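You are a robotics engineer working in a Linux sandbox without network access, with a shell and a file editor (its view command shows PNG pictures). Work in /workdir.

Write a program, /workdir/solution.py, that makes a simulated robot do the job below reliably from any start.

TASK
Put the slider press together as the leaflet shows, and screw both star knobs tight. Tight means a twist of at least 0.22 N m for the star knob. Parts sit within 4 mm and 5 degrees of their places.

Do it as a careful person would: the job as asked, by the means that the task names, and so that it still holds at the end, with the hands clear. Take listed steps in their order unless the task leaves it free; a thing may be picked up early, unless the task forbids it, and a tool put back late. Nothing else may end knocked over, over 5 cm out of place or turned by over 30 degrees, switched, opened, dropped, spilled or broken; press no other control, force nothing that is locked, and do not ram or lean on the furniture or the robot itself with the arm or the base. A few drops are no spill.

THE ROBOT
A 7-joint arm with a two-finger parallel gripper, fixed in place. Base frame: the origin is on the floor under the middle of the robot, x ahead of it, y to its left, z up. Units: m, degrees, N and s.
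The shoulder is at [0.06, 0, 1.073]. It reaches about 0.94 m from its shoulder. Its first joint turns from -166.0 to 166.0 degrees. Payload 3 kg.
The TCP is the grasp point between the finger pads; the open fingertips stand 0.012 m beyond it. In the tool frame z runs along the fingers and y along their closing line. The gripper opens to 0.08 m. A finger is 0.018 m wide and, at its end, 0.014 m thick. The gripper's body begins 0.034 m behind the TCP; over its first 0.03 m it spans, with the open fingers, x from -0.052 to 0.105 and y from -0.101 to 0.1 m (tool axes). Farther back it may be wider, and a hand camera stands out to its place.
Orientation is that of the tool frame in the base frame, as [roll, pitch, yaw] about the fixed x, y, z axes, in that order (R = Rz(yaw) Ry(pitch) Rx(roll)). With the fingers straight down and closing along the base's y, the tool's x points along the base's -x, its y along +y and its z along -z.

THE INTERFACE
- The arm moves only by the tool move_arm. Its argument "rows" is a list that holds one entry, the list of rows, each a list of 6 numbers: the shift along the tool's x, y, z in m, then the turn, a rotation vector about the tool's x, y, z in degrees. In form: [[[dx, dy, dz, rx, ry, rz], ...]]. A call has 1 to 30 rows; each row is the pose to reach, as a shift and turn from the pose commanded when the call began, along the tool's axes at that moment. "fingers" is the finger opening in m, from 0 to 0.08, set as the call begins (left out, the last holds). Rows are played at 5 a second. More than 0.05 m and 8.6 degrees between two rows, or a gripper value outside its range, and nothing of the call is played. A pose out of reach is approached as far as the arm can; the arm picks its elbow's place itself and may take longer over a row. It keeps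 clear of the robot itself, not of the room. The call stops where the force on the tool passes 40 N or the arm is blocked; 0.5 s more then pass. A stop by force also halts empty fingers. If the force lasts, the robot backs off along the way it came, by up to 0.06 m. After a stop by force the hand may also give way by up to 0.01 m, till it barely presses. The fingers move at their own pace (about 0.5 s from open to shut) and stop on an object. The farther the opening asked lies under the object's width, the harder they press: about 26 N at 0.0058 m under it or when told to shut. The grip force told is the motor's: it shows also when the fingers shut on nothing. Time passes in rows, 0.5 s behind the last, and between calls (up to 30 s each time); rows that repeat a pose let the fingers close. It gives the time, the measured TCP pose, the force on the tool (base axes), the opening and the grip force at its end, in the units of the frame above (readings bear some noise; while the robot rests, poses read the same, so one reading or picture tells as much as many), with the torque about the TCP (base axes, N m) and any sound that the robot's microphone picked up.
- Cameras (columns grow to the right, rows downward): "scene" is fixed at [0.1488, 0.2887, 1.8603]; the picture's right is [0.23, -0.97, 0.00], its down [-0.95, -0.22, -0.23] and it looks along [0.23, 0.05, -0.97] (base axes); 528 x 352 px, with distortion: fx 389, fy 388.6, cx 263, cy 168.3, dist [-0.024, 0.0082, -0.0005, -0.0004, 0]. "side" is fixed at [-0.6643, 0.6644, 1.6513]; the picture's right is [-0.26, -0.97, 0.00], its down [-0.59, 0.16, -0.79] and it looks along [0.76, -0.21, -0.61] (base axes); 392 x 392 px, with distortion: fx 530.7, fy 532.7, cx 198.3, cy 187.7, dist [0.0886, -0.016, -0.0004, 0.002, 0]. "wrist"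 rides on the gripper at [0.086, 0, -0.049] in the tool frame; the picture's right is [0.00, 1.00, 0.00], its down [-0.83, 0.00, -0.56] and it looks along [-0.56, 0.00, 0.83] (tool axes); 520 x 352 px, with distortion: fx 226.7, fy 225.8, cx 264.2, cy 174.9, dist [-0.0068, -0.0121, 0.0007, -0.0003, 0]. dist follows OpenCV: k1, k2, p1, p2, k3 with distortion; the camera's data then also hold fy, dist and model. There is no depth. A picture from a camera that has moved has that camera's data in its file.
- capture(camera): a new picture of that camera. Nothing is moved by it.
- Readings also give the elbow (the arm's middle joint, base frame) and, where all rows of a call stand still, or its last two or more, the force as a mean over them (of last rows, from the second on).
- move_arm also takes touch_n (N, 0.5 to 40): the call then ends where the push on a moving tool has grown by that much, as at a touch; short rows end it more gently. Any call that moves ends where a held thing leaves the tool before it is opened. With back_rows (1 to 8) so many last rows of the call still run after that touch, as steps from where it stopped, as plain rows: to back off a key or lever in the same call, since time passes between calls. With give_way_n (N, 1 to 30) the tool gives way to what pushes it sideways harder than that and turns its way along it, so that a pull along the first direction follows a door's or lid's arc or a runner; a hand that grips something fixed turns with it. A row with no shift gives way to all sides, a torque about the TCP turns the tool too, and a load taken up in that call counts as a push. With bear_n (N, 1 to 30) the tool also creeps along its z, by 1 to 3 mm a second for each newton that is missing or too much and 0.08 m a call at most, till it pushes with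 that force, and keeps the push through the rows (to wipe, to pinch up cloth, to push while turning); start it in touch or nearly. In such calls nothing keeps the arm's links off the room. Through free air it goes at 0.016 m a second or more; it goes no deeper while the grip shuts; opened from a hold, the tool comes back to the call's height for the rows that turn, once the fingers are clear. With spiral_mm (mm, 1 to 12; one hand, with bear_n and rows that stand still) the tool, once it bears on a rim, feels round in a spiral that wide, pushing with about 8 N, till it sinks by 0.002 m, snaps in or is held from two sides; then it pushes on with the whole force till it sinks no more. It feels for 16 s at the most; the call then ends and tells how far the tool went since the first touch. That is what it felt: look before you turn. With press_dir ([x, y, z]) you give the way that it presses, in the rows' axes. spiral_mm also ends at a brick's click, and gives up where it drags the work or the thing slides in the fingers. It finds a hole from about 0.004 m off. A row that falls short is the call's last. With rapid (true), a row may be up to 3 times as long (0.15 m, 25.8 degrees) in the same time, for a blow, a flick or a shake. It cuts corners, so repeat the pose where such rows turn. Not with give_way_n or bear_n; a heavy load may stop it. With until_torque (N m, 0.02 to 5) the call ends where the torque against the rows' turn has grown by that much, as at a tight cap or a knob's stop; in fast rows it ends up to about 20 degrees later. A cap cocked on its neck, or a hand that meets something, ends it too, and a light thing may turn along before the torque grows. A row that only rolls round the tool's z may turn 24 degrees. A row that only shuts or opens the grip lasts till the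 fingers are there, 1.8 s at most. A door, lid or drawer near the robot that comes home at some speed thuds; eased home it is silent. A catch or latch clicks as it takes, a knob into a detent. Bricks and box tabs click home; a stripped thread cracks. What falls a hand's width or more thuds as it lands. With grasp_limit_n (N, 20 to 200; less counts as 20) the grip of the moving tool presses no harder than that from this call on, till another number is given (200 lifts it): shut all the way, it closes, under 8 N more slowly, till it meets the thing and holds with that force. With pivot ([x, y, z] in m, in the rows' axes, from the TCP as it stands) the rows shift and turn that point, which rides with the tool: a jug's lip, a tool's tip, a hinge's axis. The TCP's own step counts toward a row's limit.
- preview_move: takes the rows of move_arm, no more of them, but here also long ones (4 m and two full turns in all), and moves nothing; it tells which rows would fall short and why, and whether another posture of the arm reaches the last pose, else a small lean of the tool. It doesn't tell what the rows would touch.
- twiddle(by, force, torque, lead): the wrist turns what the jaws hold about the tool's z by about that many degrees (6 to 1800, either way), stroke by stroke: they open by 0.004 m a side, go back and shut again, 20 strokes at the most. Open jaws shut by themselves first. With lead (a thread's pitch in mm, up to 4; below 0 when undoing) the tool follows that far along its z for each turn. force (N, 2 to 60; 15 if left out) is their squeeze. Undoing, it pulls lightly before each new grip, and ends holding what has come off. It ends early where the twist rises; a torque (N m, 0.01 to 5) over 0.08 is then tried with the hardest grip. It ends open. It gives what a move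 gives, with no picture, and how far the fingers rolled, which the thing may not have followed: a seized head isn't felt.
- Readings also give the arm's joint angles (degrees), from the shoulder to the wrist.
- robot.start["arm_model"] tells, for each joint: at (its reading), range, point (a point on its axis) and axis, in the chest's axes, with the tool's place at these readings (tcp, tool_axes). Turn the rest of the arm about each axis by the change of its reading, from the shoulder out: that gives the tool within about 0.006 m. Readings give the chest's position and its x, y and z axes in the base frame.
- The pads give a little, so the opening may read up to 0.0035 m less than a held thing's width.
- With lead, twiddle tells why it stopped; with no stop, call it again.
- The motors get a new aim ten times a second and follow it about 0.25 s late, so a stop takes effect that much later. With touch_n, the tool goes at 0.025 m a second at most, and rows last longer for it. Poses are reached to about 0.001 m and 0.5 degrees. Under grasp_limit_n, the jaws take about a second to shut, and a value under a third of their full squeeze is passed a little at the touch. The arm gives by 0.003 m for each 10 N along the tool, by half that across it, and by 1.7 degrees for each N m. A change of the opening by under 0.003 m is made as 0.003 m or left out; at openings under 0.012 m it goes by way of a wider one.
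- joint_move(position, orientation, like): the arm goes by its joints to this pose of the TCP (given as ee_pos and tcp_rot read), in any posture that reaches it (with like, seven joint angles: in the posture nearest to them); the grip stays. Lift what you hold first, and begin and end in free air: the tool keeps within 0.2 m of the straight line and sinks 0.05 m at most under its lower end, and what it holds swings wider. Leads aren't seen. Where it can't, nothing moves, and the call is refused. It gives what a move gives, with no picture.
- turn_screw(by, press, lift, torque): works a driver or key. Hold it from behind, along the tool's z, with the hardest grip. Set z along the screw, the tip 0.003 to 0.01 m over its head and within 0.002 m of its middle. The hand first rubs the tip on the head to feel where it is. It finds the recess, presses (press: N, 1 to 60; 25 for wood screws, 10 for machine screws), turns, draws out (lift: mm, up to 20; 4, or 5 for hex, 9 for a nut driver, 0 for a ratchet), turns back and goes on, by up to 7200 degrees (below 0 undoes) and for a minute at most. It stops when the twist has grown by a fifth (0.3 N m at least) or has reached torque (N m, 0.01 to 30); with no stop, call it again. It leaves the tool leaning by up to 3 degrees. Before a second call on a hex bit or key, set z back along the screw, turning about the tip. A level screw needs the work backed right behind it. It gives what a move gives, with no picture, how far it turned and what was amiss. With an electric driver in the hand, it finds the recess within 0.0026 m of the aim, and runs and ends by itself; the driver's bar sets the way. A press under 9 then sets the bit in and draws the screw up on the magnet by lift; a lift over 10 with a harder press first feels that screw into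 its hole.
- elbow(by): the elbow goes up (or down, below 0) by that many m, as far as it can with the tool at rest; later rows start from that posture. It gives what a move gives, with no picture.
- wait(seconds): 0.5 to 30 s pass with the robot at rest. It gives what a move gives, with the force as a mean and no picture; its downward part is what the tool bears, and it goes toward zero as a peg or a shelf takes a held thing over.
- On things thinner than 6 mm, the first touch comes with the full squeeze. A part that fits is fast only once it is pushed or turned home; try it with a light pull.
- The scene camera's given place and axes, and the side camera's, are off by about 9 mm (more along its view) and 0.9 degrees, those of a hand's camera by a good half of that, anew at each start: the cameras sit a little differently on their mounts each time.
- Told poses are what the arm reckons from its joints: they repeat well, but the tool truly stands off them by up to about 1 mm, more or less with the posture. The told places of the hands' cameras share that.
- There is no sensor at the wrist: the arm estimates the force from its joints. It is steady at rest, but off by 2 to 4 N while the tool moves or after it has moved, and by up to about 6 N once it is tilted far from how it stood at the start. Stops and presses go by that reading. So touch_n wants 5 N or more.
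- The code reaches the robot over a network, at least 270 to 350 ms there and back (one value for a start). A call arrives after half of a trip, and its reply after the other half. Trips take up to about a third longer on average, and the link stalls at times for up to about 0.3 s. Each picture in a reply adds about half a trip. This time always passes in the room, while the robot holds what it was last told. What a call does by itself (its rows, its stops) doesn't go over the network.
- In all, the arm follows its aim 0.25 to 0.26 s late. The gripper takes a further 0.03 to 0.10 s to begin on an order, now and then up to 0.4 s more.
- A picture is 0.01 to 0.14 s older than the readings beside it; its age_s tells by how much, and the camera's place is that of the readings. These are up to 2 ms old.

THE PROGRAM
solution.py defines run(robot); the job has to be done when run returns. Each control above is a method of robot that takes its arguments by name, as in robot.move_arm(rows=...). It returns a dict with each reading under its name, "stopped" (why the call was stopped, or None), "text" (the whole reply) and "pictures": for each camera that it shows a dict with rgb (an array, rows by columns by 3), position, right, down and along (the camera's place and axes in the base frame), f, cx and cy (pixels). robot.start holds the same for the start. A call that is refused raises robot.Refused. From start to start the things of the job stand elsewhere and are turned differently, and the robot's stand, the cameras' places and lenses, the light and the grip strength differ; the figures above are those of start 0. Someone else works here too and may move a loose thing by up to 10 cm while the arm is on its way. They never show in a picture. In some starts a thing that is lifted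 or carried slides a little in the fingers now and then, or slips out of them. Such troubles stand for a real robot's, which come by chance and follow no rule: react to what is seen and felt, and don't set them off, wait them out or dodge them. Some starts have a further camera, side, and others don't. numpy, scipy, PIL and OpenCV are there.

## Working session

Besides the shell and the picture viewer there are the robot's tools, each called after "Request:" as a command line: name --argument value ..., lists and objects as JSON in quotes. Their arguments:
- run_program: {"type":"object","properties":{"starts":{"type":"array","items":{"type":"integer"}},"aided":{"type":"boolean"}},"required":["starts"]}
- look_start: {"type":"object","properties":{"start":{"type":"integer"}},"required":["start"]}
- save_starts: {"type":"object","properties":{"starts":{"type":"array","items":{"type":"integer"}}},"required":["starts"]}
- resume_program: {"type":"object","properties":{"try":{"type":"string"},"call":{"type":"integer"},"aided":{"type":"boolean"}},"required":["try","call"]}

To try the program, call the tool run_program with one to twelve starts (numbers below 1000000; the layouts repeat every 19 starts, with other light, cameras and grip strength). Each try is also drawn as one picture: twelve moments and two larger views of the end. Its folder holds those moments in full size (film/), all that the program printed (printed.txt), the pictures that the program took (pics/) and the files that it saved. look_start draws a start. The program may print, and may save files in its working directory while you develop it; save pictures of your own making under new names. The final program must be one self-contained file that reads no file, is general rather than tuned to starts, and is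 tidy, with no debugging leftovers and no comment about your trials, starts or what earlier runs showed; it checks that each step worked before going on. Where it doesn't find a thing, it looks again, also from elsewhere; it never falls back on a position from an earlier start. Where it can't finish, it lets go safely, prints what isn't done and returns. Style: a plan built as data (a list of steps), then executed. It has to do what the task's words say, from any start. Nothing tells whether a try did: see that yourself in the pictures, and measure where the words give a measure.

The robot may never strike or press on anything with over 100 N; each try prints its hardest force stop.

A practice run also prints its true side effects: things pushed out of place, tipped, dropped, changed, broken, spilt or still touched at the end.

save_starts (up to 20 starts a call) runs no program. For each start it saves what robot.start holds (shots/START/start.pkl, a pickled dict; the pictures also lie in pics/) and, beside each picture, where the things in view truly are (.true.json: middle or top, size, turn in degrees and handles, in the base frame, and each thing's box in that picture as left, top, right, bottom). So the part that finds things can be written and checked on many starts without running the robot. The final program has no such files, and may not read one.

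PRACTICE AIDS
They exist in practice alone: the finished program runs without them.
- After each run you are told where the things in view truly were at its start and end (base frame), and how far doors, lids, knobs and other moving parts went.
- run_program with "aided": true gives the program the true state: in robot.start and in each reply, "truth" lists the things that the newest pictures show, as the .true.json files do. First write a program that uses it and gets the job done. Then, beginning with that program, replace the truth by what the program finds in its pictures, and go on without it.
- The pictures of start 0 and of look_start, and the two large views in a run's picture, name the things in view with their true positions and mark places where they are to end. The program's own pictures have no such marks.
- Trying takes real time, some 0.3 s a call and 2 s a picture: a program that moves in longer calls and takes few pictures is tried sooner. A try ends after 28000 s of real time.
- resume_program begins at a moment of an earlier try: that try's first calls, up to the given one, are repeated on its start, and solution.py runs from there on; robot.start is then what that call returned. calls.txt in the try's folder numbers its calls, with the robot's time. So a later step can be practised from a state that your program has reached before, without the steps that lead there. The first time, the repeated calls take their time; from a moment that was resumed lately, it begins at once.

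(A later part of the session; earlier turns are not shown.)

```bash
cd /workdir && ls && wc -l src/* && cat src/a_model.py src/b_view.py
```

```text
ba.py
build.sh
cal.pkl
dev.py
devfoot.py
g1.py
g2.py
g3.py
g4.py
geo.py
h0.pkl
lib0.py
mont.py
mot.py
pics
probe.py
runs
shots
sol.py
solution.py
src
start0
tr.sh
tries.py
v
x0.pkl
  240 src/a_model.py
  246 src/b_view.py
  111 src/c_arm.py
   99 src/d_bench.py
  297 src/e_job.py
  993 total
"""Assembles the slider press: finds the parts with the hand camera, seats them by touch, screws the knobs tight."""
from dataclasses import dataclass, field

import cv2
import numpy as np
from scipy.spatial.transform import Rotation

MM = 0.001
UP = np.array([0.0, 0.0, 1.0])
SHOULDER = np.array([0.06, 0.0, 1.073])
TABLE = 0.740


# ---------------------------------------------------------------- geometry

def turn(axes, degrees):
    return Rotation.from_euler(axes, degrees, degrees=True).as_matrix()


def heading(vector):
    return np.degrees(np.arctan2(vector[1], vector[0]))


def toward(degrees):
    angle = np.radians(degrees)
    return np.stack([np.cos(angle), np.sin(angle), 0 * angle], -1)


def grid(*axes):
    return np.stack(np.meshgrid(*axes, indexing="ij"), -1).reshape(-1, len(axes))


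def span(half, step):
    count = int(round(half / step))
    return np.arange(-count, count + 1) * step


@dataclass
class Pose:
    p: np.ndarray = field(default_factory=lambda: np.zeros(3))
    R: np.ndarray = field(default_factory=lambda: np.eye(3))

    def __matmul__(self, other):
        return Pose(self.outer(other.p), self.R @ other.R)

    def inverse(self):
        return Pose(-self.p @ self.R, self.R.T)

    def outer(self, points):
        return points @ self.R.T + self.p

    def inner(self, points):
        return (points - self.p) @ self.R

    def moved(self, shift, spin=(0, 0, 0)):
        return Pose(self.p + shift, Rotation.from_rotvec(spin).as_matrix() @ self.R)

    @property
    def yaw(self):
        return heading(self.R[:, 0])

    @property
    def lean(self):
        return np.degrees(np.arccos(np.clip(self.R[2, 2], -1, 1)))


def upright(x, y, z, yaw=0.0):
    return Pose(np.array([x, y, z], float), turn("z", yaw))


def slab(start, ray, low, high):
    ray = np.where(abs(ray) < 1e-9, 1e-9, ray)
    a, b = (low - start) / ray, (high - start) / ray
    return np.minimum(a, b), np.maximum(a, b)


def corner_distance(gaps):
    return np.linalg.norm(np.maximum(gaps, 0), axis=-1) + np.minimum(gaps.max(-1), 0)


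SKIN = 0.5 * MM


class Round:
    """A cylindrical body in a thing's own frame (sizes in mm); its edges are its two flanks."""

    def __init__(self, radius, low, high, x=0, y=0):
        self.radius, self.low, self.high = radius * MM, low * MM, high * MM
        self.middle = np.array([x, y, 0]) * MM

    def distance(self, points):
        side = np.linalg.norm((points - self.middle)[..., :2], axis=-1) - self.radius
        return corner_distance(np.stack([side, np.maximum(self.low - points[..., 2], points[..., 2] - self.high)], -1))

    def hides(self, points, eye):
        start, ray = (points - self.middle)[:, :2], eye - points
        a, b = (ray[:, :2] ** 2).sum(1) + 1e-12, (ray[:, :2] * start).sum(1)
        root = np.sqrt(np.maximum(b * b - a * ((start ** 2).sum(1) - (self.radius - SKIN) ** 2), 0))
        first, last = slab(points[:, 2], ray[:, 2], self.low + SKIN, self.high - SKIN)
        return np.maximum(np.maximum(first, (-b - root) / a), 0) < np.minimum(np.minimum(last, (-b + root) / a), 1)

    def edge(self, eye):
        sight = (eye - self.middle)[:2]
        spread = np.degrees(np.arccos(self.radius / max(self.radius, np.linalg.norm(sight))))
        side, z = grid([-spread, spread], np.arange(self.low + 3 * MM, self.high - 2 * MM, 4 * MM)).T
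        return self.middle + self.radius * toward(heading(sight) + side) + z[:, None] * UP, np.tile(UP, (len(z), 1))


class Block:
    """A box-shaped body in a thing's own frame (spans in mm), leaning back by some degrees."""

    def __init__(self, x, y, z, lean=0):
        self.low, self.high = np.sort(np.array([x, y, z], float)).T * MM
        self.axes = turn("x", -lean)

    def distance(self, points):
        points = points @ self.axes
        return corner_distance(np.maximum(self.low - points, points - self.high))

    def hides(self, points, eye):
        first, last = slab(points @ self.axes, (eye - points) @ self.axes, self.low + SKIN, self.high - SKIN)
        return np.maximum(first.max(1), 0) < np.minimum(last.min(1), 1)


class Circle:
    """A level circular edge, six-lobed for a star (sizes in mm)."""

    def __init__(self, radius, z, x=0, y=0, lobes=0):
        angle = np.linspace(0, 360, int(10 + radius * (2.4 if lobes else 1.3)), endpoint=False)
        wave = np.radians(6 * angle)[:, None]
        reach = radius + lobes * np.cos(wave)
        self.points = (np.array([x, y, z]) + reach * toward(angle)) * MM
        self.along = toward(angle + 90) - 6 * lobes * np.sin(wave) / reach * toward(angle)

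    def edge(self, eye):
        return self.points, self.along


class Path(Circle):
    """Straight edges from corner to corner (in mm), sampled short of the corners."""

    def __init__(self, *corners):
        points, along = [], []
        for start, end in zip(np.array(corners[:-1], float), np.array(corners[1:], float)):
            length = np.linalg.norm(end - start)
            shares = np.linspace(0.05, 0.95, int(length / 6))[:, None]
            points.append(start + shares * (end - start))
            along.append(0 * shares + (end - start) / length)
        self.points, self.along = np.vstack(points) * MM, np.vstack(along)


def frame(x, y, z):
    return Path((x, y, z), (-x, y, z), (-x, -y, z), (x, -y, z), (x, y, z))


def hoop(radius, *heights):
    angle, z = grid(np.arange(0, 360, 30), heights).T
    return (radius * toward(angle) + z[:, None] * UP) * MM


def sheet(x, y, z):
    return grid(np.linspace(-x, x, 7), np.linspace(-y, y, 7), [z]) * MM


# ---------------------------------------------------------------- the things

@dataclass(eq=False)
class Kind:
    """What a thing looks like. The first edge is the one to search by; the patch shows the thing's colour."""
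    name: str
    bodies: list
    edges: list = ()
    colour: str = ""
    patch: np.ndarray = None
    period: int = 0


PEGS = [(44, 43), (44, -43), (-44, 43), (-44, -43)]
POSTS = [(103.5, 0), (-103.5, 0)]
SHAFTS = [Round(4.8, 18, 84, *at) for at in POSTS] + [Round(3.9, 84, 107, *at) for at in POSTS]

BASE = Kind("base", [Block((-123.6, 123.6), (-83.6, 83.6), (0, 17)), *[Round(5, 18, 23, *at) for at in PEGS], *SHAFTS],
            [frame(123.6, 83.6, 16.7), *[Circle(5, 22.5, *at) for at in PEGS], *[Circle(5, 18.2, *at) for at in PEGS], *SHAFTS],
            "steel", sheet(112, 72, 18), 180)
DISC = Kind("floor disc", [Round(25.6, 0, 11.6)], [Circle(25.5, 11.4), Circle(25.5, 0.4), Round(25.5, 0, 12)], "white", hoop(17, 12))
RING = Kind("ring", [Round(29.6, 0, 38)], [Circle(29.5, 37.6), Circle(29.7, 0.3), Round(29.6, 0, 38)], "red", hoop(28.5, 12, 26))
PUNCH = Kind("punch", [Round(25.5, 0, 9), Round(12, 9, 45), Round(6, 45, 69)],
             [Circle(25.5, 8.8), Circle(25.3, 0.4), Circle(11.9, 44.4), Round(12, 9, 45), Round(5.8, 45, 64)],
             "steel", np.vstack([hoop(19, 9), hoop(7, 30)]))
SLEEVE = Kind("sleeve", [Round(10.3, 0, 62)], [Circle(10.3, 61.6), Circle(10.3, 0.3), Circle(5.8, 61.6), Round(10.2, 0, 62)],
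              "brass", hoop(7, 12, 28, 44))
PLATE = Kind("pressure plate", [Block((-118.7, 118.7), (-57.7, 57.7), (0, 10)), Round(12, 10, 29), Round(14, 29, 45)],
             [frame(118.7, 57.7, 9.8), *[Circle(7, 10, *at) for at in PEGS], *[Circle(5.7, 10, *at) for at in POSTS],
              Circle(13.7, 44.6), Round(12.2, 10, 29), Round(14, 29, 45)], "black", sheet(105, 48, 10), 180)
KNOB = Kind("star knob", [Round(15, 8, 22), Round(10, 0, 8)], [Circle(16.1, 21.6, lobes=1.4), Circle(16.2, 8.4, lobes=1.4), Circle(4.3, 22)],
            "blue", hoop(10, 21), 60)
RIMS = [body for s in (-1, 1) for body in (Block((s * 128, s * 133), (-162, 162), (0, 12)), Block((-133, 133), (s * 157, s * 162), (0, 12)))]
PINS = [Round(4, 0, 18, s * x, s * -108) for x in (-30, 92) for s in (-1, 1)]
GREY_TRAY = Kind("grey tray", RIMS, [frame(133, 162, 12)], "grey", sheet(120, 150, 4), 180)
TEAL_TRAY = Kind("teal tray", RIMS + PINS, [frame(133, 162, 12)], "teal", sheet(120, 150, 4), 180)
LEAFLET = Kind("leaflet", [Block((-300, 300), (0, 120), (0, 300), lean=26)], [Path((-210, 0, 1), (210, 0, 1))],
               "paper", grid(np.arange(-200, 201, 25), [-1], [6, 12, 100]) @ turn("x", -27).T * MM, 180)


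def finger_bodies(opening):
    half = opening / MM / 2
    shape = [(9.5, 0.5, 17, -14, 13), (12, 1, 30, -45, -4), (12, 1, 60, -45, -16)]
    return [Block((-x, x), (s * (half + near), s * (half + far)), (low, high)) for x, near, far, low, high in shape for s in (-1, 1)]


@dataclass(eq=False)
class Thing:
    """A thing at a pose. Its riders are things that sit on it, with poses in its frame."""
    kind: Kind
    pose: Pose
    riders: list = field(default_factory=list)

    def pieces(self):
        return [(self.kind, self.pose)] + [(rider.kind, self.pose @ rider.pose) for rider in self.riders]

    def hides(self, points, eye):
        local = [(kind, pose.inner(points), pose.inner(eye)) for kind, pose in self.pieces()]
        return np.any([body.hides(*ray) for kind, *ray in local for body in kind.bodies], 0)

    def distance(self, points):
        local = [(kind, pose.inner(points)) for kind, pose in self.pieces()]
        return np.min([body.distance(inside) for kind, inside in local for body in kind.bodies], 0)

    def outline(self, view, others=()):
        """The edge points that the view can see, with the image normal of each."""
        points, along = [], []
        for kind, pose in self.pieces():
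            for places, directions in (edge.edge(pose.inner(view.camera.p)) for edge in kind.edges):
                points.append(pose.outer(places))
                along.append(directions @ pose.R.T)
        points, along = np.vstack(points), np.vstack(along)
        seen = view.shows(points, {self, *others})
        points, along = points[seen], along[seen]
        tangent = view.project(points + 0.1 * MM * along) - view.project(points)
        return points, tangent[:, ::-1] * [1, -1] / np.linalg.norm(tangent, axis=1, keepdims=True)


# ---------------------------------------------------------------- pictures

SIGHT = 0.6


def sample(image, uv):
    flat = uv.reshape(-1, 2)
    padded = np.zeros((len(flat) // 1024 * 1024 + 1024, 2), np.float32)
    padded[:len(flat)] = flat
    values = cv2.remap(image, padded.reshape(-1, 1024, 2), None, cv2.INTER_LINEAR, borderMode=cv2.BORDER_REPLICATE)
    return values.reshape(len(padded), -1)[:len(flat)].reshape(uv.shape[:-1] + image.shape[2:])


def ramp(value, zero, one):
    return np.clip((value - zero) / (one - zero), 0, 1)


def strength(contrast):
    return contrast ** 2 / (contrast ** 2 + 0.04 ** 2)


# How well a pixel fits each colour, from log red/green, log blue/green and log brightness, all relative to the table top.
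COLOURS = {
    "red": lambda r, b, v: ramp(r, 0.35, 0.7) * ramp(b, -0.5, -0.3),
    "blue": lambda r, b, v: ramp(b, 0.45, 0.7),
    "brass": lambda r, b, v: ramp(b, -0.25, -0.5) * ramp(b + 0.9 * r, -0.25, -0.5),
    "steel": lambda r, b, v: ramp(abs(r + 0.14), 0.3, 0.18) * ramp(b - 0.15 * v, 0.03, 0.1) * ramp(v, -1.4, -0.9),
    "paper": lambda r, b, v: COLOURS["steel"](r, b, v) * ramp(v, -0.6, -0.2),
    "white": lambda r, b, v: ramp(abs(r + 0.14), 0.25, 0.15) * ramp(b, 0.0, 0.08) * ramp(v, -0.2, 0.15),
    "black": lambda r, b, v: ramp(abs(r + 0.1), 0.36, 0.22) * ramp(abs(b - 0.18), 0.45, 0.3) * ramp(v, -0.6, -1.0),
    "grey": lambda r, b, v: ramp(abs(r + 0.16), 0.25, 0.15) * ramp(b - 0.15 * v, 0.14, 0.22),
    "teal": lambda r, b, v: np.maximum(ramp(r, -0.25, -0.4) * ramp(b, 0.6, 0.45), 0.6 * COLOURS["black"](r, b, v)),
}


@dataclass
class Rig:
    """What is learnt about the hand camera: the correction of its told place, and how it renders the table's colour."""
    mount: Pose = field(default_factory=Pose)
    table_tints: list = field(default_factory=list)


class View:
    """One picture of the hand camera, with the pose of the tool and what the fingers held when it was taken."""

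    def __init__(self, picture, tool, opening, rig, held=None):
        axes = np.array([picture["right"], picture["down"], picture["along"]], float).T
        self.told = Pose(np.array(picture["position"], float), Rotation.from_matrix(axes).as_matrix())
        self.tool, self.rig = tool, rig
        self.fingers = Thing(Kind("fingers", finger_bodies(opening)), tool, [held] if held else [])
        self.focal = np.array([picture["f"], picture.get("fy", picture["f"])], float)
        self.centre = np.array([picture["cx"], picture["cy"]], float)
        self.lens = list(picture.get("dist", [0, 0, 0, 0]))[:4]
        self.rgb = np.asarray(picture["rgb"], np.float32)
        self.size = np.array(self.rgb.shape[1::-1])
        light = cv2.GaussianBlur((self.rgb + 25) ** 2, (0, 0), 0.7)
        level = cv2.GaussianBlur(light.mean(2), (0, 0), 5)[..., None]
        self.slopes = [cv2.Sobel(light, cv2.CV_32F, dx, 1 - dx, scale=1 / 16) / level for dx in (1, 0)]
        self.tone = np.log(cv2.GaussianBlur(self.rgb, (0, 0), 0.8) + 4)
        self.tint = self.tone @ np.float32([[1, 0, 1 / 3], [-1, -1, 1 / 3], [0, 1, 1 / 3]])
        r, b, v = np.moveaxis(self.tint, -1, 0)
        wooden = (r > 0.03) & (r < 0.5) & (b < -0.15) & (b > -0.7) & (v > np.percentile(v, 40))
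        if wooden.mean() > 0.15:
            rig.table_tints.append(np.median(self.tint[wooden], 0))

    @property
    def camera(self):
        return self.told @ self.rig.mount

    def project(self, points):
        q = self.camera.inner(points)
        x, y = np.moveaxis(np.clip(q[..., :2] / np.maximum(q[..., 2:], MM), -1.5, 1.5), -1, 0)
        k1, k2, p1, p2 = self.lens
        r2 = x * x + y * y
        radial = 1 + r2 * (k1 + k2 * r2)
        return self.centre + self.focal * np.stack([x * radial + 2 * p1 * x * y + p2 * (r2 + 2 * x * x),
                                                    y * radial + 2 * p2 * x * y + p1 * (r2 + 2 * y * y)], -1)

    def shows(self, points, things=()):
        """Which points are in the picture, near enough to make out, and hidden by neither the fingers nor the things."""
        uv, eye = self.project(points), self.camera.p
        seen = ((uv > 3) & (uv < self.size - 4)).all(-1) & (np.linalg.norm(points - eye, axis=-1) < SIGHT)
        for thing in (self.fingers, *things):
            if seen.any():
                seen[seen] = ~thing.hides(points[seen], eye)
        return seen

    def colour(self, name, points):
        table = np.median(self.rig.table_tints or [(0.2, -0.3, 4.7)], 0)
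        return COLOURS[name](*np.moveaxis(sample(self.tint, self.project(points)) - table, -1, 0))

    def contrast(self, uv, normals):
        """How strong an edge with these normals is at these pixels."""
        gx, gy = (sample(slope, uv) for slope in self.slopes)
        nx, ny = normals[..., :1], normals[..., 1:]
        across = np.linalg.norm(gx * nx + gy * ny, axis=-1)
        return np.maximum(across - np.linalg.norm(gx * ny - gy * nx, axis=-1), 0)

    def edge_offsets(self, uv, normals, reach):
        """Distance in pixels along each normal to the best edge nearby, and that edge's strength."""
        steps = np.arange(-reach - 0.5, reach + 0.75, 0.5)
        gx, gy = (sample(slope, uv[:, None] + steps[:, None] * normals[:, None]) for slope in self.slopes)
        profile = np.linalg.norm(gx * normals[:, None, :1] + gy * normals[:, None, 1:], axis=-1)
        before, here, after = profile[:, :-2], profile[:, 1:-1], profile[:, 2:]
        peaks = here * (here >= before) * (here > after)
        rows, best = np.arange(len(uv)), (peaks * np.exp(-(steps[1:-1] / reach) ** 2)).argmax(1)
        bend = np.minimum(before - 2 * here + after, -1e-6)[rows, best]
        offsets = steps[1:-1][best] + np.clip(0.25 * (before - after)[rows, best] / bend, -0.5, 0.5)
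        found = self.contrast(uv + offsets[:, None] * normals, normals)
        return offsets, strength(found) * (peaks[rows, best] > 0)


# ---------------------------------------------------------------- fitting and finding

ON_TABLE = np.array([0.02, 0.02, 0, 0, 0, 0.2])
IN_HAND = np.array([0.003, 0.0005, 0.003, 0.005, 0.05, 0.05])
NEAR, FAR = (4, 3, 2, 1.5, 1.5), (14, 12, 10, 8, 6, 4, 3, 2, 1.5)
MOUNT_SLACK = np.array([0.006, 0.006, 0.006, 0.012, 0.012, 0.012])


def refine(things, views, others=(), slack=ON_TABLE, axes=np.eye(3), mount_slack=0, reaches=NEAR):
    """Moves the things (and the camera mount, given slack) until their outlines lie on the pictures' edges.

    Slack is the prior spread of the shifts along and the spins about the axes; zero holds one fixed.
    """
    rig = views[0].rig
    spread = np.r_[np.broadcast_to(slack, (len(things), 6)).ravel(), mount_slack * np.ones(6)]
    total = np.zeros(len(spread))
    for reach in reaches:
        matrix, vector = np.eye(len(spread)), -total
        for view in views:
            camera = view.camera
            for k, thing in enumerate(things):
                points, normals = thing.outline(view, [*things, *others])
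                if not len(points):
                    continue
                offsets, weights = view.edge_offsets(view.project(points), normals, reach)
                weights = 2 * weights / (1 + (offsets / (0.3 * reach)) ** 2)
                q = camera.inner(points)
                pull = normals * view.focal / q[:, 2:]
                pull = np.c_[pull, -(pull * q[:, :2]).sum(1) / q[:, 2]]
                push = pull @ camera.R.T
                index = np.r_[6 * k:6 * k + 6, -6:0]
                rows = np.c_[push @ axes, np.cross(points - thing.pose.p, push) @ axes, -pull, np.cross(pull, q)] * spread[index]
                matrix[np.ix_(index, index)] += rows.T @ (rows * weights[:, None])
                vector[index] += rows.T @ (offsets * weights)
        step = np.linalg.solve(matrix, vector)
        total += step
        *changes, last = (step * spread).reshape(-1, 6)
        for thing, change in zip(things, changes):
            thing.pose = thing.pose.moved(axes @ change[:3], axes @ change[3:])
        rig.mount = rig.mount @ Pose().moved(last[:3], last[3:])


def outline_fit(thing, views, others=()):
    """From 0 to 1: how much of the thing's visible outline lies on edges."""
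    edges = [np.zeros(5)]
    for view in views:
        points, normals = thing.outline(view, others)
        if len(points):
            offsets, weights = view.edge_offsets(view.project(points), normals, 1.5)
            edges.append(weights * ramp(abs(offsets), 2, 1))
    return np.concatenate(edges).mean()


def evidence(thing, views, others=()):
    """The outline's fit, lessened where the thing's patch does not have its colour."""
    others = [other for other in others if other is not thing] + [Thing(*piece) for piece in thing.pieces()[1:]]
    patch = thing.pose.outer(thing.kind.patch)
    colours = [view.colour(thing.kind.colour, patch)[view.shows(patch, others)] for view in views]
    return outline_fit(thing, views, others) * ramp(np.concatenate([[0], *colours]).mean(), 0.1, 0.7)


def candidates(kind, views, middle, half, floor, count):
    """Upright poses in a square about the middle where the kind's first edge and its colour show, best first."""
    edge = kind.edges[0]
    extent = np.linalg.norm(edge.points[:, :2], axis=1).max()
    cell = max(2 * MM, extent / 45)
    steps = span(half + extent, cell)
    points = grid(middle[0] + steps, middle[1] + steps, [floor + edge.points[0, 2]])
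    shape = (len(steps), len(steps))
    votes, cover = np.zeros(shape, np.complex64), np.zeros(shape, np.float32)
    for view in views:
        seen = view.shows(points)
        flat = np.zeros((len(points), 3), np.float32)
        flat[seen] = sample(view.tone, view.project(points[seen]))
        seen = cv2.erode(seen.reshape(shape).astype(np.uint8), np.ones((3, 3)))
        gx, gy = (cv2.Sobel(flat.reshape(*shape, 3), cv2.CV_32F, 1 - dx, dx, scale=1 / 8) for dx in (1, 0))
        doubled = ((gx + 1j * gy) ** 2).sum(2)
        votes += seen * doubled / (abs(doubled) + 0.06 ** 2)
        cover += seen
    votes /= np.maximum(cover, 1)
    best, best_yaw = np.full(shape, -1.0), np.zeros(shape)
    radius = int(extent / cell) + 1
    for yaw in heading(middle - SHOULDER) - 90 + span(kind.period / 2, np.degrees(1.5 * cell / extent)):
        at = np.round((edge.points @ turn("z", yaw).T)[:, :2] / cell).astype(int) + radius
        kernel = np.zeros((2 * radius + 1,) * 2, np.complex64)
        np.add.at(kernel, tuple(at.T), -np.exp(2j * np.radians(heading(edge.along.T) + yaw)) / len(at))
        score = sum(cv2.filter2D(part(votes).copy(), -1, part(kernel).copy(), borderType=cv2.BORDER_CONSTANT) for part in (np.real, np.imag))
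        best_yaw[score > best] = yaw
        best = np.maximum(best, score)
    peaks = np.flatnonzero((best == cv2.dilate(best, np.ones((5, 5)))) & (best > 0.15))
    peaks = peaks[abs(points[peaks, :2] - middle[:2]).max(1) <= half]
    poses = [upright(*points[k, :2], floor, best_yaw.flat[k]) for k in peaks]
    if not poses:
        return []
    patches = np.array([pose.outer(kind.patch) for pose in poses])
    seen = np.array([view.shows(patches) for view in views])
    colour = (seen * [view.colour(kind.colour, patches) for view in views]).sum((0, 2)) / (seen.sum((0, 2)) + 1)
    score = best.flat[peaks] * colour
    return [poses[k] for k in np.argsort(-score)[:count] if score[k] > 0.08]


def align(thing, views, poses, others=()):
    """Gives the thing that one of many poses near its own whose outline and colour suit the pictures best."""
    places, axes = np.array([pose.p for pose in poses])[:, None], np.array([pose.R.T for pose in poses])
    edges, colours = np.zeros(len(poses)), [np.zeros((len(poses), 1))]
    for view in views:
        points, normals = thing.outline(view, others)
        if len(points):
            edges += np.sqrt(view.contrast(view.project(thing.pose.inner(points) @ axes + places), normals).clip(0, 0.2)).sum(1)
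            seen = view.shows(thing.pose.outer(thing.kind.patch), others)
            colours.append(view.colour(thing.kind.colour, thing.kind.patch[seen] @ axes + places))
    thing.pose = poses[np.argmax(edges * (0.3 + np.hstack(colours).mean(1)))]


def settle(thing, views, others=(), slack=ON_TABLE):
    """Fits a standing thing that is known to within some 6 mm."""
    yaws = {0: [0], 60: span(25, 5)}.get(thing.kind.period, span(1.5, 0.5))
    shifts = span(6 * MM, (1.5 if thing.kind.period else 1) * MM)
    align(thing, views, [thing.pose.moved([x, y, 0], np.radians(yaw) * UP) for x, y, yaw in grid(shifts, shifts, yaws)], others)
    refine([thing], views, others, slack, reaches=NEAR[1:])


def settle_in_hand(part, view):
    """Fits a held part, which may have slid between the pads and swung about their closing line."""
    tool, slid = view.tool, Thing(part.kind, part.pose)
    shifts = grid(span(10, 1), [0], np.arange(-8, 22)) * MM @ tool.R.T
    swung = [tool @ Pose(R=turn("y", angle)) @ tool.inverse() @ part.pose for angle in span(24, 3)]
    align(slid, [view], [Pose(pose.p + shift, pose.R) for pose in swung for shift in shifts])
    for guess in (part, slid):
        refine([guess], [view], slack=IN_HAND, axes=tool.R)
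    if outline_fit(slid, [view]) > outline_fit(part, [view]) + 0.05:
        part.pose = slid.pose
```

```bash
cd /workdir && cat src/c_arm.py src/d_bench.py
```

```text
# ---------------------------------------------------------------- the arm

CAMERA_PLACE = np.array([0.086, 0.0, -0.049])
CAMERA_AXIS = np.array([-0.562, 0.0, 0.827])
FINGERS_DOWN = turn("y", 180)
ROLL_RANGE = (-85, 180)


class Trouble(Exception):
    """A step did not go as it should."""


def hand_axes(facing, tilt=0.0):
    """Fingers down, the camera looking along the facing; tilt swings the fingertips that way too."""
    return turn("z", facing) @ turn("y", -tilt) @ FINGERS_DOWN


def facing_of(tool):
    """The tool's facing, as the one of its equal angles that the last joint can turn to."""
    middle = heading(tool.p - SHOULDER) + np.mean(ROLL_RANGE)
    return (heading(tool.R[:, 1]) - 90 - middle + 180) % 360 - 180 + middle


def roll_is_free(tool):
    return ROLL_RANGE[0] <= facing_of(tool) - heading(tool.p - SHOULDER) <= ROLL_RANGE[1]


def path(start, goal, step):
    """Poses on the straight way to the goal, rolling the way round that the last joint allows."""
    facings = facing_of(start), facing_of(goal)
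    leans = [turn("z", -facing) @ pose.R for facing, pose in zip(facings, (start, goal))]
    swing = Rotation.from_matrix(leans[1] @ leans[0].T).as_rotvec()
    angle = abs(facings[1] - facings[0]) + np.degrees(np.linalg.norm(swing))
    count = int(max(np.linalg.norm(goal.p - start.p) / step, angle / 8)) + 1
    return [Pose(start.p + share * (goal.p - start.p),
                 turn("z", np.interp(share, (0, 1), facings)) @ Rotation.from_rotvec(share * swing).as_matrix() @ leans[0])
            for share in np.arange(1, count + 1) / count]


def hand_points(opening):
    """Points over the underside of the hand in the tool frame, and the extra room that each is to be given."""
    half = opening / MM / 2
    profile = [(0, -6), (0, 3), (0, 12), (7, 12), (14, 12), (16, 3), (19, -5), (26, -13), (33, -20), (40, -27)]
    fingers = [(x, side * (half + y), z) for x in (-9, -3, 3, 9) for y, z in profile for side in (-1, 1)]
    body = np.vstack([grid(span(35, 7), span(105, 7), [-34]), grid(np.arange(42, 106, 7), span(28, 7), [-34]),
                      grid([-53, -47, -41], span(35, 7), [-34]), grid([-53, 105], span(28, 14), [-64, -100]),
                      grid(span(35, 35), [-105, 105], [-64, -100])])
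    return np.vstack([fingers, body]) * MM, np.r_[np.zeros(len(fingers)), np.full(len(body), 1.5 * MM)]


class Arm:
    """The robot's controls in terms of poses. Positions are kept in the frame of the hand camera's told places."""

    def __init__(self, robot):
        self.robot, self.reading, self.rig = robot, robot.start, Rig()
        self.offsets = []
        model = robot.start["arm_model"]
        shoulder, _, _, elbow, wrist, _, _ = np.array(model["point"])
        self.stretch = np.linalg.norm(elbow - shoulder) + np.linalg.norm(wrist - elbow)
        hand = np.array(model["tcp"]) - wrist
        self.hand_length = abs(hand @ model["axis"][6])
        self.hand_offset = np.sqrt(hand @ hand - self.hand_length ** 2)

    @property
    def tool(self):
        offset = np.mean(self.offsets[-8:], 0) if self.offsets else 0
        return Pose(np.array(self.reading["ee_pos"]) + offset, turn("xyz", self.reading["tcp_rot"]))

    @property
    def opening(self):
        return self.reading["grip_width"]

    def spare_reach(self, tool):
        to_shoulder = tool.inner(SHOULDER)
        return self.stretch - np.hypot(to_shoulder[2] + self.hand_length, np.hypot(*to_shoulder[:2]) - self.hand_offset)

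    def move(self, goal, step=0.045, **options):
        """Goes straight to the goal; returns why the robot stopped on the way, if it did."""
        poses = path(self.tool, goal, step)
        per_call = 30 if abs(facing_of(goal) - facing_of(self.tool)) < 150 else 15
        for first in range(0, len(poses), per_call):
            steps = [self.tool.inverse() @ pose for pose in poses[first:first + per_call]]
            rows = [[*map(float, s.p), *map(float, Rotation.from_matrix(s.R).as_rotvec(degrees=True))] for s in steps]
            self.reading = self.robot.move_arm(rows=[rows], **options)
            if self.reading["stopped"]:
                return self.reading["stopped"]
        return None

    def go(self, goal, **options):
        """A move that has to arrive."""
        stopped = self.move(goal, **options)
        if stopped or np.linalg.norm(self.tool.p - goal.p) > 6 * MM:
            raise Trouble(stopped or "the arm fell short of its aim")

    def rise(self, z):
        if z > self.tool.p[2] + MM:
            self.go(self.tool.moved((z - self.tool.p[2]) * UP), step=0.03)

    def grip(self, opening):
        self.reading = self.robot.move_arm(rows=[[[0.0] * 6] * 3], fingers=float(opening))

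    def twiddle(self, **options):
        self.reading = self.robot.twiddle(**options)
        return self.reading["stopped"]

    def look(self, held=None):
        picture = self.robot.capture(camera="wrist")["pictures"]["wrist"]
        self.offsets.append(np.array(picture["position"]) - self.tool.R @ CAMERA_PLACE - self.reading["ee_pos"])
        return View(picture, self.tool, self.opening, self.rig, held)


# ---------------------------------------------------------------- what is on the table

TRAY_FLOOR = 4 * MM
CARRY = TABLE + 0.125
OVERHEAD = TABLE + 0.3
SEEN = 0.45


def overlap(a, b):
    reach = min(np.linalg.norm(thing.kind.edges[0].points[:, :2], axis=1).min() for thing in (a, b))
    return any(one.distance(np.r_[other.pose.p[:2], one.pose.p[2] + 5 * MM]) < 0.6 * reach for one, other in ((a, b), (b, a)))


class Bench:
    """What the robot knows of the table: the base with what is seated on it, the fixtures and the loose parts."""

    def __init__(self):
        self.base, self.fixtures, self.loose = None, [], []

    @property
    def things(self):
        return ([self.base] if self.base else []) + self.fixtures + self.loose

    @property
    def trays(self):
        return [thing for thing in self.fixtures if thing.kind is not LEAFLET]

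    def floor(self, point):
        """The height of what a part at this point stands on."""
        if self.base.kind.bodies[0].distance(self.base.pose.inner(point) * [1, 1, 0] + 5 * MM * UP) < 0:
            return TABLE + 18 * MM
        return TABLE + TRAY_FLOOR * any((abs(tray.pose.inner(point)[:2]) < [0.13, 0.16]).all() for tray in self.trays)

    def clearance(self, tools, opening, load=None):
        """For each tool pose, the room between the things and the hand, or the load (points in the tool frame) too."""
        points, margins = hand_points(opening)
        if load is not None:
            points, margins = np.vstack([points, load]), np.r_[margins, np.zeros(len(load))]
        points = np.array([tool.outer(points) for tool in tools])
        room = points[..., 2] - TABLE + 10 * MM * (margins == 0)
        for thing in self.things:
            near = np.linalg.norm(points - thing.pose.p, axis=-1) < (0.1 if thing in self.loose and not thing.kind.period else 0.5)
            room[near] = np.minimum(room[near], thing.distance(points[near]))
        return (room - margins).min(1)

    def best(self, kind, views, middle, half, riders=(), yaw=0.0):
        """The one large thing of this kind near the middle, or None."""
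        found = []
        for pose in candidates(kind, views, middle, half, TABLE, 2):
            flipped = kind is BASE and np.cos(np.radians(pose.yaw - yaw)) < 0
            found.append(Thing(kind, pose @ upright(0, 0, 0, 180 * flipped), list(riders)))
            settle(found[-1], views)
        scores = [evidence(thing, views) for thing in found]
        return found[np.argmax(scores)] if found and max(scores) > 0.35 else None

    def find_fixtures(self, views, kinds=(LEAFLET, GREY_TRAY, TEAL_TRAY)):
        found = (self.best(kind, views, self.base.pose.p, 0.5) for kind in kinds)
        self.fixtures = [thing for thing in found if thing]

    def find_parts(self, views, wanted):
        """Takes stock of the loose parts; returns the kinds of which fewer than wanted were found."""
        guesses = []
        for kind, count in wanted.items():
            for pose in candidates(kind, views, self.base.pose.p, 0.7, TABLE + TRAY_FLOOR / 2, 2 * count + 8):
                part = Thing(kind, upright(*pose.p[:2], self.floor(pose.p), pose.yaw))
                if not overlap(part, self.base):
                    settle(part, views, [self.base])
                    guesses.append((evidence(part, views, [self.base]), part))
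        self.loose = []
        for score, part in sorted(guesses, key=lambda guess: -guess[0]):
            if score > SEEN and len(self.parts(part.kind)) < wanted[part.kind] and not any(overlap(part, other) for other in self.loose):
                self.loose.append(part)
        return [kind for kind, count in wanted.items() if len(self.parts(kind)) < count]

    def parts(self, kind):
        return [part for part in self.loose if part.kind is kind]

    def confirm(self, thing, views, others=(), slack=ON_TABLE):
        """Fits a known thing to new views; keeps the new pose only if the thing shows there."""
        others, before = [other for other in (*self.things, *others) if other is not thing], thing.pose
        settle(thing, views, others, slack)
        if outline_fit(thing, views, others) > SEEN:
            return True
        thing.pose = before
        return False

    def something_moved(self, view):
        """Whether a loose part that the view should show well is no longer in its place."""
        for part in self.loose:
            in_sight = view.shows(part.pose.outer(part.kind.edges[0].points), [t for t in self.things if t is not part]).mean()
            if in_sight > 0.9 and np.linalg.norm(part.pose.p - view.camera.p) < 0.3:
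                copy = Thing(part.kind, part.pose)
                others = [thing for thing in self.things if thing is not part]
                refine([copy], [view], others)
                if outline_fit(copy, [view], others) < 0.7 * SEEN:
                    return True
        return False
```

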